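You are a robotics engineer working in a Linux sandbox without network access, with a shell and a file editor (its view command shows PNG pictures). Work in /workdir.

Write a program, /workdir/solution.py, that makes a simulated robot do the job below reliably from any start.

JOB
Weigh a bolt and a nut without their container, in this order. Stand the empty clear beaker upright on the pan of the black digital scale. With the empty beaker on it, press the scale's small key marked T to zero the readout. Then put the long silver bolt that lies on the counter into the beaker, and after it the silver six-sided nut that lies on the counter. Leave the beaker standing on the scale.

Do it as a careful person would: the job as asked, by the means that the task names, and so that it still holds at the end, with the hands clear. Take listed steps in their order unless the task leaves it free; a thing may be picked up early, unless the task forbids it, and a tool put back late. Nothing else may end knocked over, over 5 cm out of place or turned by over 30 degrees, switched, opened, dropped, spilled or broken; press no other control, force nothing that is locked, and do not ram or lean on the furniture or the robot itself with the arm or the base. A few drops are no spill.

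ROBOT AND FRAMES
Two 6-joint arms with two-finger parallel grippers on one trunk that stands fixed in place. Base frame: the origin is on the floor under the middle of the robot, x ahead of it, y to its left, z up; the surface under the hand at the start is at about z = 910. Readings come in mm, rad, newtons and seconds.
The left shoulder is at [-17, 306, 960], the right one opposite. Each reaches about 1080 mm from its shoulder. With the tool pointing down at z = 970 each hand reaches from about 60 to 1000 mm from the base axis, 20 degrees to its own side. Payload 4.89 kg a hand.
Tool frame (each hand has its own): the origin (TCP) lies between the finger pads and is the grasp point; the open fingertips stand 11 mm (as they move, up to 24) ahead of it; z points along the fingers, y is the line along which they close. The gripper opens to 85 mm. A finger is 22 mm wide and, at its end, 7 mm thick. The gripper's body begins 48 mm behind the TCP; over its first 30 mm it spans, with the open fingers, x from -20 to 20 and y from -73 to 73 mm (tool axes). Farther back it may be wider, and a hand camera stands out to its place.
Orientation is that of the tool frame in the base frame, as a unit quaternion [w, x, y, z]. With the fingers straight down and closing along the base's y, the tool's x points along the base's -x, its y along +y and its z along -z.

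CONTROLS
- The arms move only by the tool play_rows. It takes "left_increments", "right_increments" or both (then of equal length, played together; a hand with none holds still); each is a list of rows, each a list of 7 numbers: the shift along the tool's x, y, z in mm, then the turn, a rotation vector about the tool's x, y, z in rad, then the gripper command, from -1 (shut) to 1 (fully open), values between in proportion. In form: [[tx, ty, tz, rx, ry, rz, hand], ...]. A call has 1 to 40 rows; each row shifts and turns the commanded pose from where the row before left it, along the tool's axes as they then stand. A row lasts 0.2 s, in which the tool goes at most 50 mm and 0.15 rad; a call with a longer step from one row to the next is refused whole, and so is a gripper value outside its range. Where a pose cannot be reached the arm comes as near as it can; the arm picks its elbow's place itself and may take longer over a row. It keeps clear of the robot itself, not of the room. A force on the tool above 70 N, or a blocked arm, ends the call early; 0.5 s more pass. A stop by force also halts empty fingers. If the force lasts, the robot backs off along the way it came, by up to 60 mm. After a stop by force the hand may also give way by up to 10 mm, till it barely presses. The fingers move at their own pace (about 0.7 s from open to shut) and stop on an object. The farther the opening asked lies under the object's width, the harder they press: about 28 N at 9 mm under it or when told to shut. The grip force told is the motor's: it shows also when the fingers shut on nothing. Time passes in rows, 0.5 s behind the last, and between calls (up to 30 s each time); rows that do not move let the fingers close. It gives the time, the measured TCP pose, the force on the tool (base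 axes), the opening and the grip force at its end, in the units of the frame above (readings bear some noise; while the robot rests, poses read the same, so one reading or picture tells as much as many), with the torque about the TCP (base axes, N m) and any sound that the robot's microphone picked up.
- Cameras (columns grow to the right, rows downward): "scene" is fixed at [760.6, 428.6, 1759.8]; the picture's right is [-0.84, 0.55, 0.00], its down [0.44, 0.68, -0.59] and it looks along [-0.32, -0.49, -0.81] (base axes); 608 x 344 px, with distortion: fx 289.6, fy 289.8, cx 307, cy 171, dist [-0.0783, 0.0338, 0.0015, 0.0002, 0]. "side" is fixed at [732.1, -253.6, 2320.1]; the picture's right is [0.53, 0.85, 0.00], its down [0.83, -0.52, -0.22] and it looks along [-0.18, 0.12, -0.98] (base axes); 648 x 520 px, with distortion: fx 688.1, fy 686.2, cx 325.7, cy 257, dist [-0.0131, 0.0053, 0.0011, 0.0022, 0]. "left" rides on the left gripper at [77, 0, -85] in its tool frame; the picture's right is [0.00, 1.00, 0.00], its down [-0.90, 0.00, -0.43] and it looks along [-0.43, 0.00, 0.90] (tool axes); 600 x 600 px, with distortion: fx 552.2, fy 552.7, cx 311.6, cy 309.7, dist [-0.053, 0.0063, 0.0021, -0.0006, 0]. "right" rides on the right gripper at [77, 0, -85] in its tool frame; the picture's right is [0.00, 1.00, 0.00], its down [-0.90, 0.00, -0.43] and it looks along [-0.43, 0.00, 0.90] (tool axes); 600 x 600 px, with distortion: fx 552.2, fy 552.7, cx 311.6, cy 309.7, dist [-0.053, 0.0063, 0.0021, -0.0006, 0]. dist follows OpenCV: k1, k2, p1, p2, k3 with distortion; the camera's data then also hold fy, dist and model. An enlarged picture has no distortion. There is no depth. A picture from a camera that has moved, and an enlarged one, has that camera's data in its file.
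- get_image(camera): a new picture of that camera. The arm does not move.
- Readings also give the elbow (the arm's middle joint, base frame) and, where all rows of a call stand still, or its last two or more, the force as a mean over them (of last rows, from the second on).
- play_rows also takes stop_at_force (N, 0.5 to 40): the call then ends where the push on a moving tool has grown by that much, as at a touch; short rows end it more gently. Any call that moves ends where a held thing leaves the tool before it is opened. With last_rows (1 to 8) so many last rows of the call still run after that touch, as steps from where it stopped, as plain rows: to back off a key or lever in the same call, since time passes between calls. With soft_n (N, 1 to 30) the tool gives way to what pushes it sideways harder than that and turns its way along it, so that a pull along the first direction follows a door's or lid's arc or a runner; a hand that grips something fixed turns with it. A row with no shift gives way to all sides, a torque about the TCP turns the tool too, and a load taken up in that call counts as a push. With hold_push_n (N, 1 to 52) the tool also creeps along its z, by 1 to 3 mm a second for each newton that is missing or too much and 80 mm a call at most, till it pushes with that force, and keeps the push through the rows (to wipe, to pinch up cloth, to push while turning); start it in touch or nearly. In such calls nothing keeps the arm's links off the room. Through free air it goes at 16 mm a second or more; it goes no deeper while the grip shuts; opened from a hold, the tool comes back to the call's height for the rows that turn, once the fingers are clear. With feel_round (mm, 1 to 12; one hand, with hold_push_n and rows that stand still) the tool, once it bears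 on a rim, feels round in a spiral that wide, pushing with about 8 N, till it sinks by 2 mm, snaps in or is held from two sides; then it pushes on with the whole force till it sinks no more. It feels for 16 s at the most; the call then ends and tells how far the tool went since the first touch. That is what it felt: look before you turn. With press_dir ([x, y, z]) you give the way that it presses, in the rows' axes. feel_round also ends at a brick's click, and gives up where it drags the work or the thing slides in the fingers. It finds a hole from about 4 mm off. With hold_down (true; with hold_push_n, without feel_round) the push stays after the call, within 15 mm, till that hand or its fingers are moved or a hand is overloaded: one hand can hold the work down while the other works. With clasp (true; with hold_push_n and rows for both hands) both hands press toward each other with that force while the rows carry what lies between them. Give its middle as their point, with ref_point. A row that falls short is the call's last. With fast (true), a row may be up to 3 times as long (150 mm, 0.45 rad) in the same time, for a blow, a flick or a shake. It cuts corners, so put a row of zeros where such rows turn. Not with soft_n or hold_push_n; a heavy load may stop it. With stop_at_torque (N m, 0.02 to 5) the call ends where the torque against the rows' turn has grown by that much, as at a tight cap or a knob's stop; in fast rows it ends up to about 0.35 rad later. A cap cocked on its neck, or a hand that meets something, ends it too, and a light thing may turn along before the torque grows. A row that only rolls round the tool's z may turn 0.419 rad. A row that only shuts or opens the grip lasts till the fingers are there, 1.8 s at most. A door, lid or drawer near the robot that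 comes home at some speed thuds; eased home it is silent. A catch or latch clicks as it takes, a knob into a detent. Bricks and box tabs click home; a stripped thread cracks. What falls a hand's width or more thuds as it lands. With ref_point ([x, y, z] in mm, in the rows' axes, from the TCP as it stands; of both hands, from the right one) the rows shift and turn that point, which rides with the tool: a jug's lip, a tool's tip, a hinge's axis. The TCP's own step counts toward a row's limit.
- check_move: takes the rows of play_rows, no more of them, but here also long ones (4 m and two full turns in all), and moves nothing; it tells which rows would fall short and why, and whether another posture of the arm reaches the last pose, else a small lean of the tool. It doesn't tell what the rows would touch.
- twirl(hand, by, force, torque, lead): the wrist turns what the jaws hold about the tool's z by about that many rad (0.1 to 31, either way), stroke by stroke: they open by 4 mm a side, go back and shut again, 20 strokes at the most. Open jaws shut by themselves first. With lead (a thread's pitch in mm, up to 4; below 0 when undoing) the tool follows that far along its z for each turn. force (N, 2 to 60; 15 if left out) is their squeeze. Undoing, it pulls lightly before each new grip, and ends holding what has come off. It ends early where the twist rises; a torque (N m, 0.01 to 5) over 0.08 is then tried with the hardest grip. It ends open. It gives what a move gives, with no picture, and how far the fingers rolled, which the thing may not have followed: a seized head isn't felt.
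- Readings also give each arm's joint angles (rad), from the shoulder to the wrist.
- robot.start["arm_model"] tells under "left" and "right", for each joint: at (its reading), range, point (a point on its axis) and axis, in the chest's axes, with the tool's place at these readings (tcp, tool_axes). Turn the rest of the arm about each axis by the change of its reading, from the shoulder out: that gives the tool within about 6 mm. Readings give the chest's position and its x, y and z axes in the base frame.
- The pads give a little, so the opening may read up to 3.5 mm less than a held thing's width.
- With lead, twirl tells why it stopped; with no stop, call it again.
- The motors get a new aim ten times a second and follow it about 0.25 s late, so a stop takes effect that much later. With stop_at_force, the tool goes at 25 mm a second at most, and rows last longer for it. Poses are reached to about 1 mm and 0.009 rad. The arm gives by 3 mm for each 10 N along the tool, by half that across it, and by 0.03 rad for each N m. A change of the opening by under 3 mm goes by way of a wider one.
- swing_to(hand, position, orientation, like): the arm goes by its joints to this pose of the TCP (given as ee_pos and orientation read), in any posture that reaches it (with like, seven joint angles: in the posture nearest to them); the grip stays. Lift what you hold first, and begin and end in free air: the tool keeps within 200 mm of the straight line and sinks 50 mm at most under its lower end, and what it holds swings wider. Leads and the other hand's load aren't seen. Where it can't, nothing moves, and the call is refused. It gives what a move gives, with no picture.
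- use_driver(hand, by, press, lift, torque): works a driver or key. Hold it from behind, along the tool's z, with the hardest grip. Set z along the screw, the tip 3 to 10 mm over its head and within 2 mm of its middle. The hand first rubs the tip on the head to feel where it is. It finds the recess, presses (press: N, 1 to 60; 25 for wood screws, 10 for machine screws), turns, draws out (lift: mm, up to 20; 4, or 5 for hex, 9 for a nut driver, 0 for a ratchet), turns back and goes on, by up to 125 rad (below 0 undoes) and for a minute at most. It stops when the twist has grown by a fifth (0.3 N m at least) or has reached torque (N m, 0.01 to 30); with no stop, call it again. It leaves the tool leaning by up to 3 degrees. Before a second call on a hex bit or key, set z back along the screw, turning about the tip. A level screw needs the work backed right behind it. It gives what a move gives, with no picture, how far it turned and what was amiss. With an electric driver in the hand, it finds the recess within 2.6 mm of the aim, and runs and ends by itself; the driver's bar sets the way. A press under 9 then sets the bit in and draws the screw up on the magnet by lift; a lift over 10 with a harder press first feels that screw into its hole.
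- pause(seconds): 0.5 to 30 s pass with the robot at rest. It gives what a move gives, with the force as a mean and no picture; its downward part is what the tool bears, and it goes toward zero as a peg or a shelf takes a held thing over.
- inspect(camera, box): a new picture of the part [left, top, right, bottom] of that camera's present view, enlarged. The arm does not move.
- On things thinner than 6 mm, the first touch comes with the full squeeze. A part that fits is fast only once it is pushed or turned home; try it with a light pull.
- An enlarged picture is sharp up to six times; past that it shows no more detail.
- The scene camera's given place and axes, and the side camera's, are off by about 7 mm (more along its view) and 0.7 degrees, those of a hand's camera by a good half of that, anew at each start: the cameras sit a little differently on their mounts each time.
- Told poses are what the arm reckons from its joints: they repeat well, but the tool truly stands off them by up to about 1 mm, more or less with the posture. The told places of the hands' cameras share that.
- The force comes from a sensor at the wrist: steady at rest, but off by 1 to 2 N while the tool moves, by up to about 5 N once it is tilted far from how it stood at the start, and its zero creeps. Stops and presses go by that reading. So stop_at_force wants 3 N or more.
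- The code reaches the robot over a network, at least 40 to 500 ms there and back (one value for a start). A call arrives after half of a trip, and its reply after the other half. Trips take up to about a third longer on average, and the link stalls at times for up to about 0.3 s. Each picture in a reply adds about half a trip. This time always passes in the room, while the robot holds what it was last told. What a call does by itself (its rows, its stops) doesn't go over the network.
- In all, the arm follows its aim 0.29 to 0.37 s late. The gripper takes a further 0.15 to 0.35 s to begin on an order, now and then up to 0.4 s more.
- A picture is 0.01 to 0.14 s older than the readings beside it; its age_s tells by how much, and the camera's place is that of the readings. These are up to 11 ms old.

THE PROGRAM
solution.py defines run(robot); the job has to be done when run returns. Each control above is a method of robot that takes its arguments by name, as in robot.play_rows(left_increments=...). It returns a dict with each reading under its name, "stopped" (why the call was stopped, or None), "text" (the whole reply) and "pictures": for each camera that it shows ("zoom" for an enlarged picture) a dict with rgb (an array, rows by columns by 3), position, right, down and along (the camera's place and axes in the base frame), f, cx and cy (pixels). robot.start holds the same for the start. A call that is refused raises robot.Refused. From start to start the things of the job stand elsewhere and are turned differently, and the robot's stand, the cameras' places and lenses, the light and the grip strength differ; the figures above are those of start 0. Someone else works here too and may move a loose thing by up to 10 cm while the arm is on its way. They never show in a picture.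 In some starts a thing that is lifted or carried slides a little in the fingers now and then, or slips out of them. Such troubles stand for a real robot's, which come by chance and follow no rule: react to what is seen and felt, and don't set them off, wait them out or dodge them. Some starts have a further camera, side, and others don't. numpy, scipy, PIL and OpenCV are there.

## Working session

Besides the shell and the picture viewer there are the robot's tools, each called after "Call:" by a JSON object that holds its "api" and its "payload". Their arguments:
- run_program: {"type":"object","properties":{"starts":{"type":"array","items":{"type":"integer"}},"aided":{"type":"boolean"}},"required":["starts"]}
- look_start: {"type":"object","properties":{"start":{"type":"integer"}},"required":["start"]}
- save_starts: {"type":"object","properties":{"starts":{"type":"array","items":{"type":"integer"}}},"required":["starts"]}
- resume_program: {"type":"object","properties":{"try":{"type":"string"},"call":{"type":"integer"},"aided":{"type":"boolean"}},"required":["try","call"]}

Start 0 reads:
time: 0.0
left_ee_pos: [385.7, 38.1, 1244.0]
left_orientation: [0.0, 0.001, 1.0, 0.0]
left_ft_force: [0.0, 0.0, 0.0]
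left_wrist_torque: [0.0, 0.0, 0.0]
left_grip_width: 85.2
left_gripper_force: 0.0
left_joint angles: [0.595, 0.01, 0.0, 1.299, 1.311, 1.571, 0.593]
left_elbow: [60.0, 412.2, 1385.1]
right_ee_pos: [398.5, -257.2, 1274.2]
right_orientation: [0.0, 0.0, 1.0, 0.001]
right_ft_force: [0.0, 0.0, 0.0]
right_wrist_torque: [0.0, 0.0, 0.0]
right_grip_width: 85.2
right_gripper_force: 0.1
right_joint angles: [0.082, -0.269, 0.0, 1.456, 1.189, 1.569, 0.084]
right_elbow: [-53.1, -422.0, 1370.1]
chest position: [0.1, 0.1, 960.0]
chest axes: [[1.0, -0.0002, 0.0], [0.0002, 1.0, 0.0], [0.0, 0.0, 1.0]]
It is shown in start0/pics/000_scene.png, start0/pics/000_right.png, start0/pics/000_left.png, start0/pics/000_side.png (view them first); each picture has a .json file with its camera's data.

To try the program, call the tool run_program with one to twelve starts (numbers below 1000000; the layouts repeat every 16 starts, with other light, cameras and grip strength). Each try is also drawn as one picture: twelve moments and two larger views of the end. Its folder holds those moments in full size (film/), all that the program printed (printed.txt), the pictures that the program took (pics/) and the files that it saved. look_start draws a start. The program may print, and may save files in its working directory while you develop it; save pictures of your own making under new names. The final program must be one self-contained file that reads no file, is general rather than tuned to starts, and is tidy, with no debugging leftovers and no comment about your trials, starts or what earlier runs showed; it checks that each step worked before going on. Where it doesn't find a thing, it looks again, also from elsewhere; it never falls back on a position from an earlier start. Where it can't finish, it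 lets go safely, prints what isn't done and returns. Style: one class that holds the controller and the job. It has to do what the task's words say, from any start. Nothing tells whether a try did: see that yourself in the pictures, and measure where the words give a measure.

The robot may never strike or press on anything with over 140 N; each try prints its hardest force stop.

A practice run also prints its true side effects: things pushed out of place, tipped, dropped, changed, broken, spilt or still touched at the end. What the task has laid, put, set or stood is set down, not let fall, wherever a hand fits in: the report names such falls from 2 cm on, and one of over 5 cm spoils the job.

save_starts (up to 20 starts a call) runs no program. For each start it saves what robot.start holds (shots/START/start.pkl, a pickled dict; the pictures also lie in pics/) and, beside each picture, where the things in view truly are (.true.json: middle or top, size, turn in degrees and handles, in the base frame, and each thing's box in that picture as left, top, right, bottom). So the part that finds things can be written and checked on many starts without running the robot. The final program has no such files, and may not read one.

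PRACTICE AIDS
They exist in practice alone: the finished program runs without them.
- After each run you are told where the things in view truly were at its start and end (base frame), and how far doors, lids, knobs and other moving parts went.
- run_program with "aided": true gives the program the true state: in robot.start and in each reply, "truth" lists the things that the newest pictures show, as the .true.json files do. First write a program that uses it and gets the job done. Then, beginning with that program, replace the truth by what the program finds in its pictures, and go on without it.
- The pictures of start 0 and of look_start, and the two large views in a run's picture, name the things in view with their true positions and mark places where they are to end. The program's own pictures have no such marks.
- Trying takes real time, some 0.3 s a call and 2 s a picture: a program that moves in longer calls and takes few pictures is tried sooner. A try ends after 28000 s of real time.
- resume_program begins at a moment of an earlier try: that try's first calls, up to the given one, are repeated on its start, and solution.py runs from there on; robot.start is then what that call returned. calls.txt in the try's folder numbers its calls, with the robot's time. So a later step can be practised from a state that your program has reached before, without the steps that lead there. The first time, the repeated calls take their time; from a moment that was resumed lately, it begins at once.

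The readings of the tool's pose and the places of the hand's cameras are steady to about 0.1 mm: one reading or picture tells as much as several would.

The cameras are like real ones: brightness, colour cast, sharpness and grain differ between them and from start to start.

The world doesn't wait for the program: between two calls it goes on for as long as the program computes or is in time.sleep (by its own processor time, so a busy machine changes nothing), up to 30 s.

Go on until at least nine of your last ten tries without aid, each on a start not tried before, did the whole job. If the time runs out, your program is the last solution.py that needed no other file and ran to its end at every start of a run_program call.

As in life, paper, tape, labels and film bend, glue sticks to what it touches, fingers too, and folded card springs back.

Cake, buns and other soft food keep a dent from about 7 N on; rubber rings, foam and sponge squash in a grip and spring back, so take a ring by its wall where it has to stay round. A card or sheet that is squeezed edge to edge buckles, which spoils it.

```bash
cd /workdir && ls -laR . | head -50 && cat start0/pics/*.json && nproc && free -g && python3 -c "import cv2, scipy, numpy, sys; print(cv2.__version__, scipy.__version__, numpy.__version__, sys.version)"
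```

```text
.:
total 16
drwxr-xr-x  4 agent agent 4096 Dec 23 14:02 .
drwxr-xr-x 22 root  root  4096 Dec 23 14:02 ..
drwxr-xr-x  2 agent agent 4096 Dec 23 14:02 pics
drwxr-xr-x  3 agent agent 4096 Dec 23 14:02 start0

./pics:
total 8
drwxr-xr-x 2 agent agent 4096 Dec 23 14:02 .
drwxr-xr-x 4 agent agent 4096 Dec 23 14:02 ..

./start0:
total 12
drwxr-xr-x 3 agent agent 4096 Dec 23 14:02 .
drwxr-xr-x 4 agent agent 4096 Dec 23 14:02 ..
drwxr-xr-x 2 agent agent 4096 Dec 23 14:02 pics

./start0/pics:
total 1636
drwxr-xr-x 2 agent agent   4096 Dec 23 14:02 .
drwxr-xr-x 3 agent agent   4096 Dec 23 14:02 ..
-rw-r--r-- 1 agent agent    269 Jan  1  1970 000_left.json
-rw-r--r-- 1 agent agent 507752 Jan  1  1970 000_left.png
-rw-r--r-- 1 agent agent    272 Jan  1  1970 000_right.json
-rw-r--r-- 1 agent agent 395305 Jan  1  1970 000_right.png
-rw-r--r-- 1 agent agent    274 Jan  1  1970 000_scene.json
-rw-r--r-- 1 agent agent 310065 Jan  1  1970 000_scene.png
-rw-r--r-- 1 agent agent    271 Jan  1  1970 000_side.json
-rw-r--r-- 1 agent agent 432715 Jan  1  1970 000_side.png
{"position": [308.8, 39.0, 1328.2], "right": [0.0018, 1.0, -0.0003], "down": [0.902, -0.0016, 0.4316], "along": [0.4316, -0.001, -0.902], "f": 552.2, "cx": 311.6, "cy": 309.7, "fy": 552.7, "dist": [-0.053, 0.0063, 0.0021, -0.0006, 0], "model": "radial", "age_s": 0.047}{"position": [321.3, -256.5, 1359.2], "right": [0.0003, 1.0, 0.0008], "down": [0.9022, -0.0006, 0.4313], "along": [0.4313, 0.0006, -0.9022], "f": 552.2, "cx": 311.6, "cy": 309.7, "fy": 552.7, "dist": [-0.053, 0.0063, 0.0021, -0.0006, 0], "model": "radial", "age_s": 0.043}{"position": [760.6, 428.6, 1759.8], "right": [-0.8383, 0.5453, 0.0], "down": [0.4402, 0.6767, -0.5901], "along": [-0.3218, -0.4947, -0.8073], "f": 289.6, "cx": 307.0, "cy": 171.0,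 "fy": 289.8, "dist": [-0.0783, 0.0338, 0.0015, 0.0002, 0], "model": "radial", "age_s": 0.029}{"position": [732.1, -253.6, 2320.1], "right": [0.5328, 0.8463, 0.0], "down": [0.8261, -0.52, -0.2172], "along": [-0.1838, 0.1157, -0.9761], "f": 688.1, "cx": 325.7, "cy": 257.0, "fy": 686.2, "dist": [-0.0131, 0.0053, 0.0011, 0.0022, 0], "model": "radial", "age_s": 0.04}2
               total        used        free      shared  buff/cache   available
Mem:               3           0           3           0           0           3
Swap:              0           0           0
4.12.0 1.16.1 2.3.5 3.13.15 (main, Aug  5 2026, 12:25:43) [GCC 15.3.0]
```

View /workdir/start0/pics/000_scene.png

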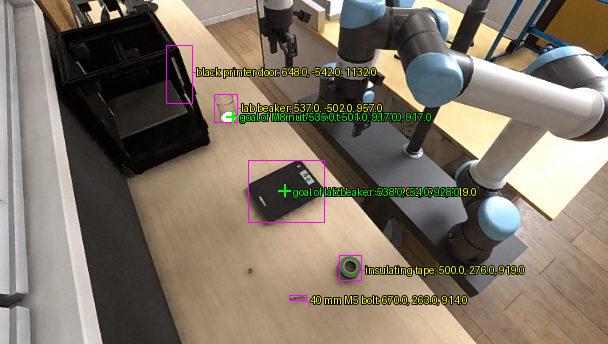

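View /workdir/start0/pics/000_right.png

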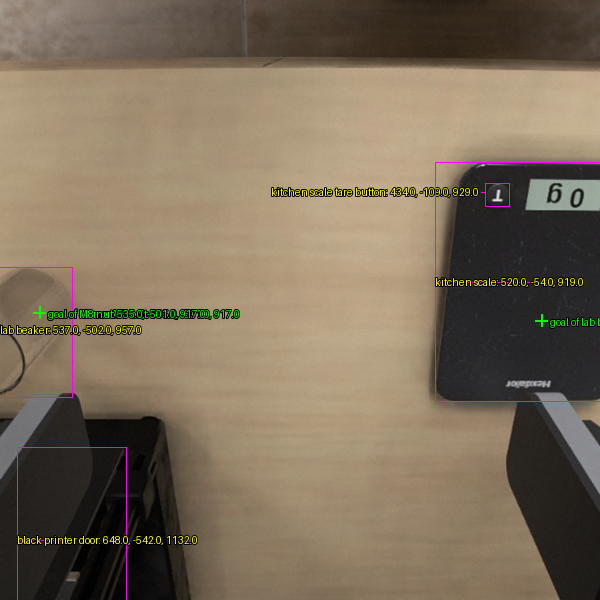

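View /workdir/start0/pics/000_left.png

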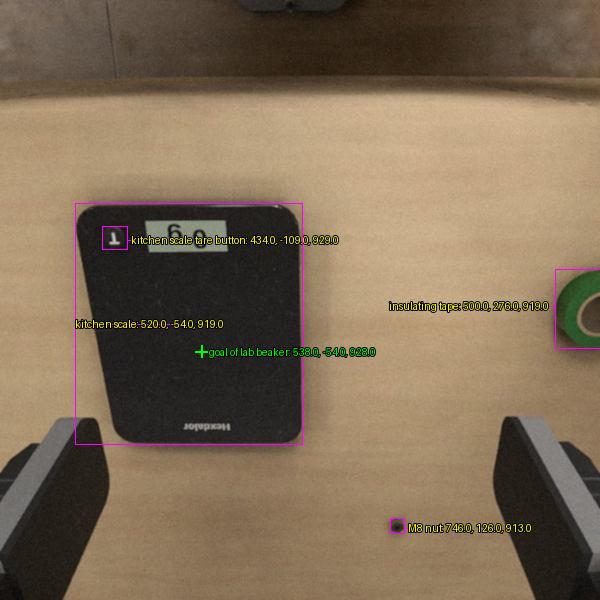

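View /workdir/start0/pics/000_side.png

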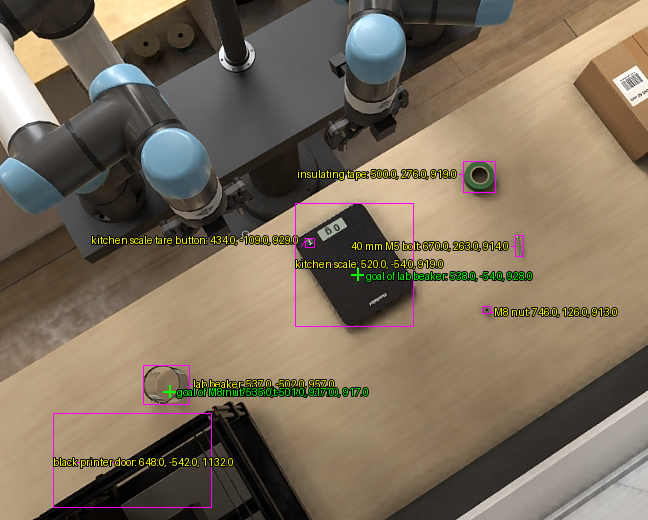

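Call:
{"api": "save_starts", "payload": {"starts": [0,1,2,3,4,5,6,7,8,9,10,11,12,13,14,15]}}

```text
shots/0: start.pkl, pics/000_scene.true.json, pics/000_right.true.json, pics/000_left.true.json, pics/000_side.true.json
shots/1: start.pkl, pics/000_scene.true.json, pics/000_right.true.json, pics/000_left.true.json, pics/000_side.true.json
shots/2: start.pkl, pics/000_scene.true.json, pics/000_right.true.json, pics/000_left.true.json, pics/000_side.true.json
shots/3: start.pkl, pics/000_scene.true.json, pics/000_right.true.json, pics/000_left.true.json, pics/000_side.true.json
shots/4: start.pkl, pics/000_scene.true.json, pics/000_right.true.json, pics/000_left.true.json, pics/000_side.true.json
shots/5: start.pkl, pics/000_scene.true.json, pics/000_right.true.json, pics/000_left.true.json, pics/000_side.true.json
shots/6: start.pkl, pics/000_scene.true.json, pics/000_right.true.json, pics/000_left.true.json, pics/000_side.true.json
shots/7: start.pkl, pics/000_scene.true.json, pics/000_right.true.json, pics/000_left.true.json, pics/000_side.true.json
shots/8: start.pkl, pics/000_scene.true.json, pics/000_right.true.json, pics/000_left.true.json, pics/000_side.true.json
shots/9: start.pkl, pics/000_scene.true.json, pics/000_right.true.json, pics/000_left.true.json, pics/000_side.true.json
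shots/10: start.pkl, pics/000_scene.true.json, pics/000_right.true.json, pics/000_left.true.json, pics/000_side.true.json
shots/11: start.pkl, pics/000_scene.true.json, pics/000_right.true.json, pics/000_left.true.json, pics/000_side.true.json
shots/12: start.pkl, pics/000_scene.true.json, pics/000_right.true.json, pics/000_left.true.json, pics/000_side.true.json
shots/13: start.pkl, pics/000_scene.true.json, pics/000_right.true.json, pics/000_left.true.json, pics/000_side.true.json
shots/14: start.pkl, pics/000_scene.true.json, pics/000_right.true.json, pics/000_left.true.json, pics/000_side.true.json
shots/15: start.pkl, pics/000_scene.true.json, pics/000_right.true.json, pics/000_left.true.json, pics/000_side.true.json
```

```bash
cd /workdir && ls -R shots/0 && cat shots/0/pics/000_scene.true.json && echo && cat shots/0/pics/000_left.true.json && python3 -c "
import pickle
d=pickle.load(open('shots/0/start.pkl','rb'))
for k,v in d.items():
    if k=='pictures':
        for c,p in v.items():
            print(c,{a:(b if a!='rgb' else b.shape) for a,b in p.items()})
    else: print(k,repr(v))
"
```

```text
shots/0:
pics
start.pkl

shots/0/pics:
000_left.json
000_left.png
000_left.true.json
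000_right.json
000_right.png
000_right.true.json
000_scene.json
000_scene.png
000_scene.true.json
000_side.json
000_side.png
000_side.true.json
{"time_s": 0.0, "things": [{"name": "lab beaker", "centre": [537.0, -502.0, 957.0], "size": [75.0, 71.0, 95.0], "yaw": 161.0, "tilt": 0, "foot_top_z": [910.0, 1005.0], "box": [214, 94, 237, 122]}, {"name": "kitchen scale pan", "top": [538.0, -54.0, 928.0], "size": [146.0, 140.0], "yaw": -90.0}, {"name": "kitchen scale tare button", "centre": [434.0, -109.0, 929.0], "handles": [[434.0, -109.0, 931.0]], "moves": "slides", "axis": [0.0, 0.0, -1.0], "now": -0.0, "shut_open": [0.0, 2.0]}, {"name": "40 mm M5 bolt", "centre": [670.0, 263.0, 914.0], "size": [45.0, 8.0, 7.0], "yaw": -24.0, "tilt": 0, "foot_top_z": [910.0, 917.0], "box": [289, 295, 306, 300]}, {"name": "M8 nut", "centre": [746.0, 126.0, 913.0], "size": [15.0, 13.0, 6.0], "yaw": 134.0, "tilt": 0, "foot_top_z": [910.0, 916.0]}, {"name": "kitchen scale", "centre": [520.0, -54.0, 919.0], "size": [170.0, 220.0, 18.0], "yaw": -90.0, "tilt": 0, "foot_top_z": [910.0, 928.0], "box": [248, 160, 324, 222]}, {"name": "black printer door", "centre": [648.0, -542.0, 1132.0], "handles": [[636.0, -646.0, 1113.0]], "moves": "turns", "axis": [0.0, 0.0, -1.0], "pivot": [647.0, -418.0, 910.0], "now": 0.0, "shut_open": [0.0, 100.0], "box": [166, 45, 192, 103]}, {"name": "insulating tape", "centre": [500.0, 276.0, 919.0], "size": [62.0, 62.0, 19.0], "yaw": -90.0, "tilt": 0, "foot_top_z": [910.0, 929.0], "box": [339, 255, 361, 280]}]}
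{"time_s": 0.0, "things": [{"name": "lab beaker", "centre": [537.0, -502.0, 957.0], "size": [75.0, 71.0, 95.0], "yaw": 161.0, "tilt": 0, "foot_top_z": [910.0, 1005.0]}, {"name": "kitchen scale pan", "top": [538.0, -54.0, 928.0], "size": [146.0, 140.0], "yaw": -90.0}, {"name": "kitchen scale tare button", "centre": [434.0, -109.0, 929.0], "handles": [[434.0, -109.0, 931.0]], "moves": "slides", "axis": [0.0, 0.0, -1.0], "now": -0.0, "shut_open": [0.0, 2.0], "box": [102, 226, 127, 249]}, {"name": "40 mm M5 bolt", "centre": [670.0, 263.0, 914.0], "size": [45.0, 8.0, 7.0], "yaw": -24.0, "tilt": 0, "foot_top_z": [910.0, 917.0]}, {"name": "M8 nut", "centre": [746.0, 126.0, 913.0], "size": [15.0, 13.0, 6.0], "yaw": 134.0, "tilt": 0, "foot_top_z": [910.0, 916.0], "box": [390, 518, 404, 533]}, {"name": "kitchen scale", "centre": [520.0, -54.0, 919.0], "size": [170.0, 220.0, 18.0], "yaw": -90.0, "tilt": 0, "foot_top_z": [910.0, 928.0], "box": [75, 203, 302, 444]}, {"name": "black printer door", "centre": [648.0, -542.0, 1132.0], "handles": [[636.0, -646.0, 1113.0]], "moves": "turns", "axis": [0.0, 0.0, -1.0], "pivot": [647.0, -418.0, 910.0], "now": 0.0, "shut_open": [0.0, 100.0]}, {"name": "insulating tape", "centre": [500.0, 276.0, 919.0], "size": [62.0, 62.0, 19.0], "yaw": -90.0, "tilt": 0, "foot_top_z": [910.0, 929.0], "box": [555, 269, 631, 348]}]}stopped None
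text 'time: 0.0\nleft_ee_pos: [385.7, 38.1, 1244.0]\nleft_orientation: [0.0, 0.001, 1.0, 0.0]\nleft_ft_force: [0.0, 0.0, 0.0]\nleft_wrist_torque: [0.0, 0.0, 0.0]\nleft_grip_width: 85.2\nleft_gripper_force: 0.0\nleft_joint angles: [0.595, 0.01, 0.0, 1.299, 1.311, 1.571, 0.593]\nleft_elbow: [60.0, 412.2, 1385.1]\nright_ee_pos: [398.5, -257.2, 1274.2]\nright_orientation: [0.0, 0.0, 1.0, 0.001]\nright_ft_force: [0.0, 0.0, 0.0]\nright_wrist_torque: [0.0, 0.0, 0.0]\nright_grip_width: 85.2\nright_gripper_force: 0.1\nright_joint angles: [0.082, -0.269, 0.0, 1.456, 1.189, 1.569, 0.084]\nright_elbow: [-53.1, -422.0, 1370.1]\nchest position: [0.1, 0.1, 960.0]\nchest axes: [[1.0, -0.0002, 0.0], [0.0002, 1.0, 0.0], [0.0, 0.0, 1.0]]'
time 0.0
left_ee_pos [385.7, 38.1, 1244.0]
left_orientation [0.0, 0.001, 1.0, 0.0]
left_ft_force [0.0, 0.0, 0.0]
left_wrist_torque [0.0, 0.0, 0.0]
left_grip_width 85.2
left_gripper_force 0.0
left_joint angles [0.595, 0.01, 0.0, 1.299, 1.311, 1.571, 0.593]
left_elbow [60.0, 412.2, 1385.1]
right_ee_pos [398.5, -257.2, 1274.2]
right_orientation [0.0, 0.0, 1.0, 0.001]
right_ft_force [0.0, 0.0, 0.0]
right_wrist_torque [0.0, 0.0, 0.0]
right_grip_width 85.2
right_gripper_force 0.1
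right_joint angles [0.082, -0.269, 0.0, 1.456, 1.189, 1.569, 0.084]
right_elbow [-53.1, -422.0, 1370.1]
chest position [0.1, 0.1, 960.0]
chest axes [[1.0, -0.0002, 0.0], [0.0002, 1.0, 0.0], [0.0, 0.0, 1.0]]
scene {'position': array([ 760.6,  428.6, 1759.8]), 'right': array([-0.8383,  0.5453,  0.    ]), 'down': array([ 0.4402,  0.6767, -0.5901]), 'along': array([-0.3218, -0.4947, -0.8073]), 'f': 289.6, 'cx': 307.0, 'cy': 171.0, 'fy': 289.8, 'dist': array([-0.0783,  0.0338,  0.0015,  0.0002,  0.    ]), 'model': 'radial', 'age_s': 0.029, 'rgb': (344, 608, 3)}
right {'position': array([ 321.3, -256.5, 1359.2]), 'right': array([3.e-04, 1.e+00, 8.e-04]), 'down': array([ 9.022e-01, -6.000e-04,  4.313e-01]), 'along': array([ 4.313e-01,  6.000e-04, -9.022e-01]), 'f': 552.2, 'cx': 311.6, 'cy': 309.7, 'fy': 552.7, 'dist': array([-0.053 ,  0.0063,  0.0021, -0.0006,  0.    ]), 'model': 'radial', 'age_s': 0.043, 'rgb': (600, 600, 3)}
left {'position': array([ 308.8,   39. , 1328.2]), 'right': array([ 1.8e-03,  1.0e+00, -3.0e-04]), 'down': array([ 0.902 , -0.0016,  0.4316]), 'along': array([ 0.4316, -0.001 , -0.902 ]), 'f': 552.2, 'cx': 311.6, 'cy': 309.7, 'fy': 552.7, 'dist': array([-0.053 ,  0.0063,  0.0021, -0.0006,  0.    ]), 'model': 'radial', 'age_s': 0.047, 'rgb': (600, 600, 3)}
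side {'position': array([ 732.1, -253.6, 2320.1]), 'right': array([0.5328, 0.8463, 0.    ]), 'down': array([ 0.8261, -0.52  , -0.2172]), 'along': array([-0.1838,  0.1157, -0.9761]), 'f': 688.1, 'cx': 325.7, 'cy': 257.0, 'fy': 686.2, 'dist': array([-0.0131,  0.0053,  0.0011,  0.0022,  0.    ]), 'model': 'radial', 'age_s': 0.04, 'rgb': (520, 648, 3)}
arm_model {'left': {'at': [0.59463, 0.01117, 0.0, 1.29887, 1.31004, 1.57097, 0.59289], 'range': [[-2.96706, 2.96706], [-1.65806, 1.95477], [0.0, 0.0], [0.03491, 2.86234], [-1.15192, 4.76475], [-2.96706, 2.96706], [-3.05433, 3.05433]], 'point': [[60.0, 420.0, 0.0], [-17.3, 305.7, 0.0], [-17.3, 305.7, 0.0], [60.0, 411.6, 425.0], [373.7, 199.4, 526.0], [302.6, 94.2, 526.0], [385.5, 38.2, 426.0]], 'axis': [[0.0, 0.0, -1.0], [0.5602, 0.8284, 0.0], [0.0, 0.0, 0.0], [0.5602, 0.8284, 0.0], [-0.5602, -0.8284, 0.0], [0.8284, -0.5602, 0.0], [-0.0001, -0.0002, 1.0]], 'slides': [False, False, False, False, False, False, False], 'tcp': [385.5, 38.2, 284.0], 'tool_axes': [[-1.0, 0.0016, -0.0001], [0.0016, 1.0, 0.0002], [0.0001, 0.0002, -1.0]]}, 'right': {'at': [0.08273, -0.26843, 0.0, 1.45613, 1.1877, 1.56957, 0.08308], 'range': [[-2.96706, 2.96706], [-1.65806, 1.95477], [0.0, 0.0], [0.03491, 2.86234], [-1.15192, 4.76475], [-2.96706, 2.96706], [-3.05433, 3.05433]], 'point': [[60.0, -420.0, 0.0], [48.6, -282.5, 0.0], [48.6, -282.5, 0.0], [-52.9, -422.3, 409.8], [309.5, -392.3, 556.3], [299.0, -265.7, 556.3], [398.6, -257.3, 456.3]], 'axis': [[0.0, 0.0, 1.0], [-0.0827, 0.9966, 0.0], [0.0, 0.0, 0.0], [-0.0827, 0.9966, 0.0], [0.0827, -0.9966, 0.0], [-0.9966, -0.0827, 0.0], [-0.0001, 0.0012, -1.0]], 'slides': [False, False, False, False, False, False, False], 'tcp': [398.6, -257.2, 314.3], 'tool_axes': [[-1.0, 0.0002, 0.0001], [0.0002, 1.0, 0.0012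], [-0.0001, 0.0012, -1.0]]}}
```

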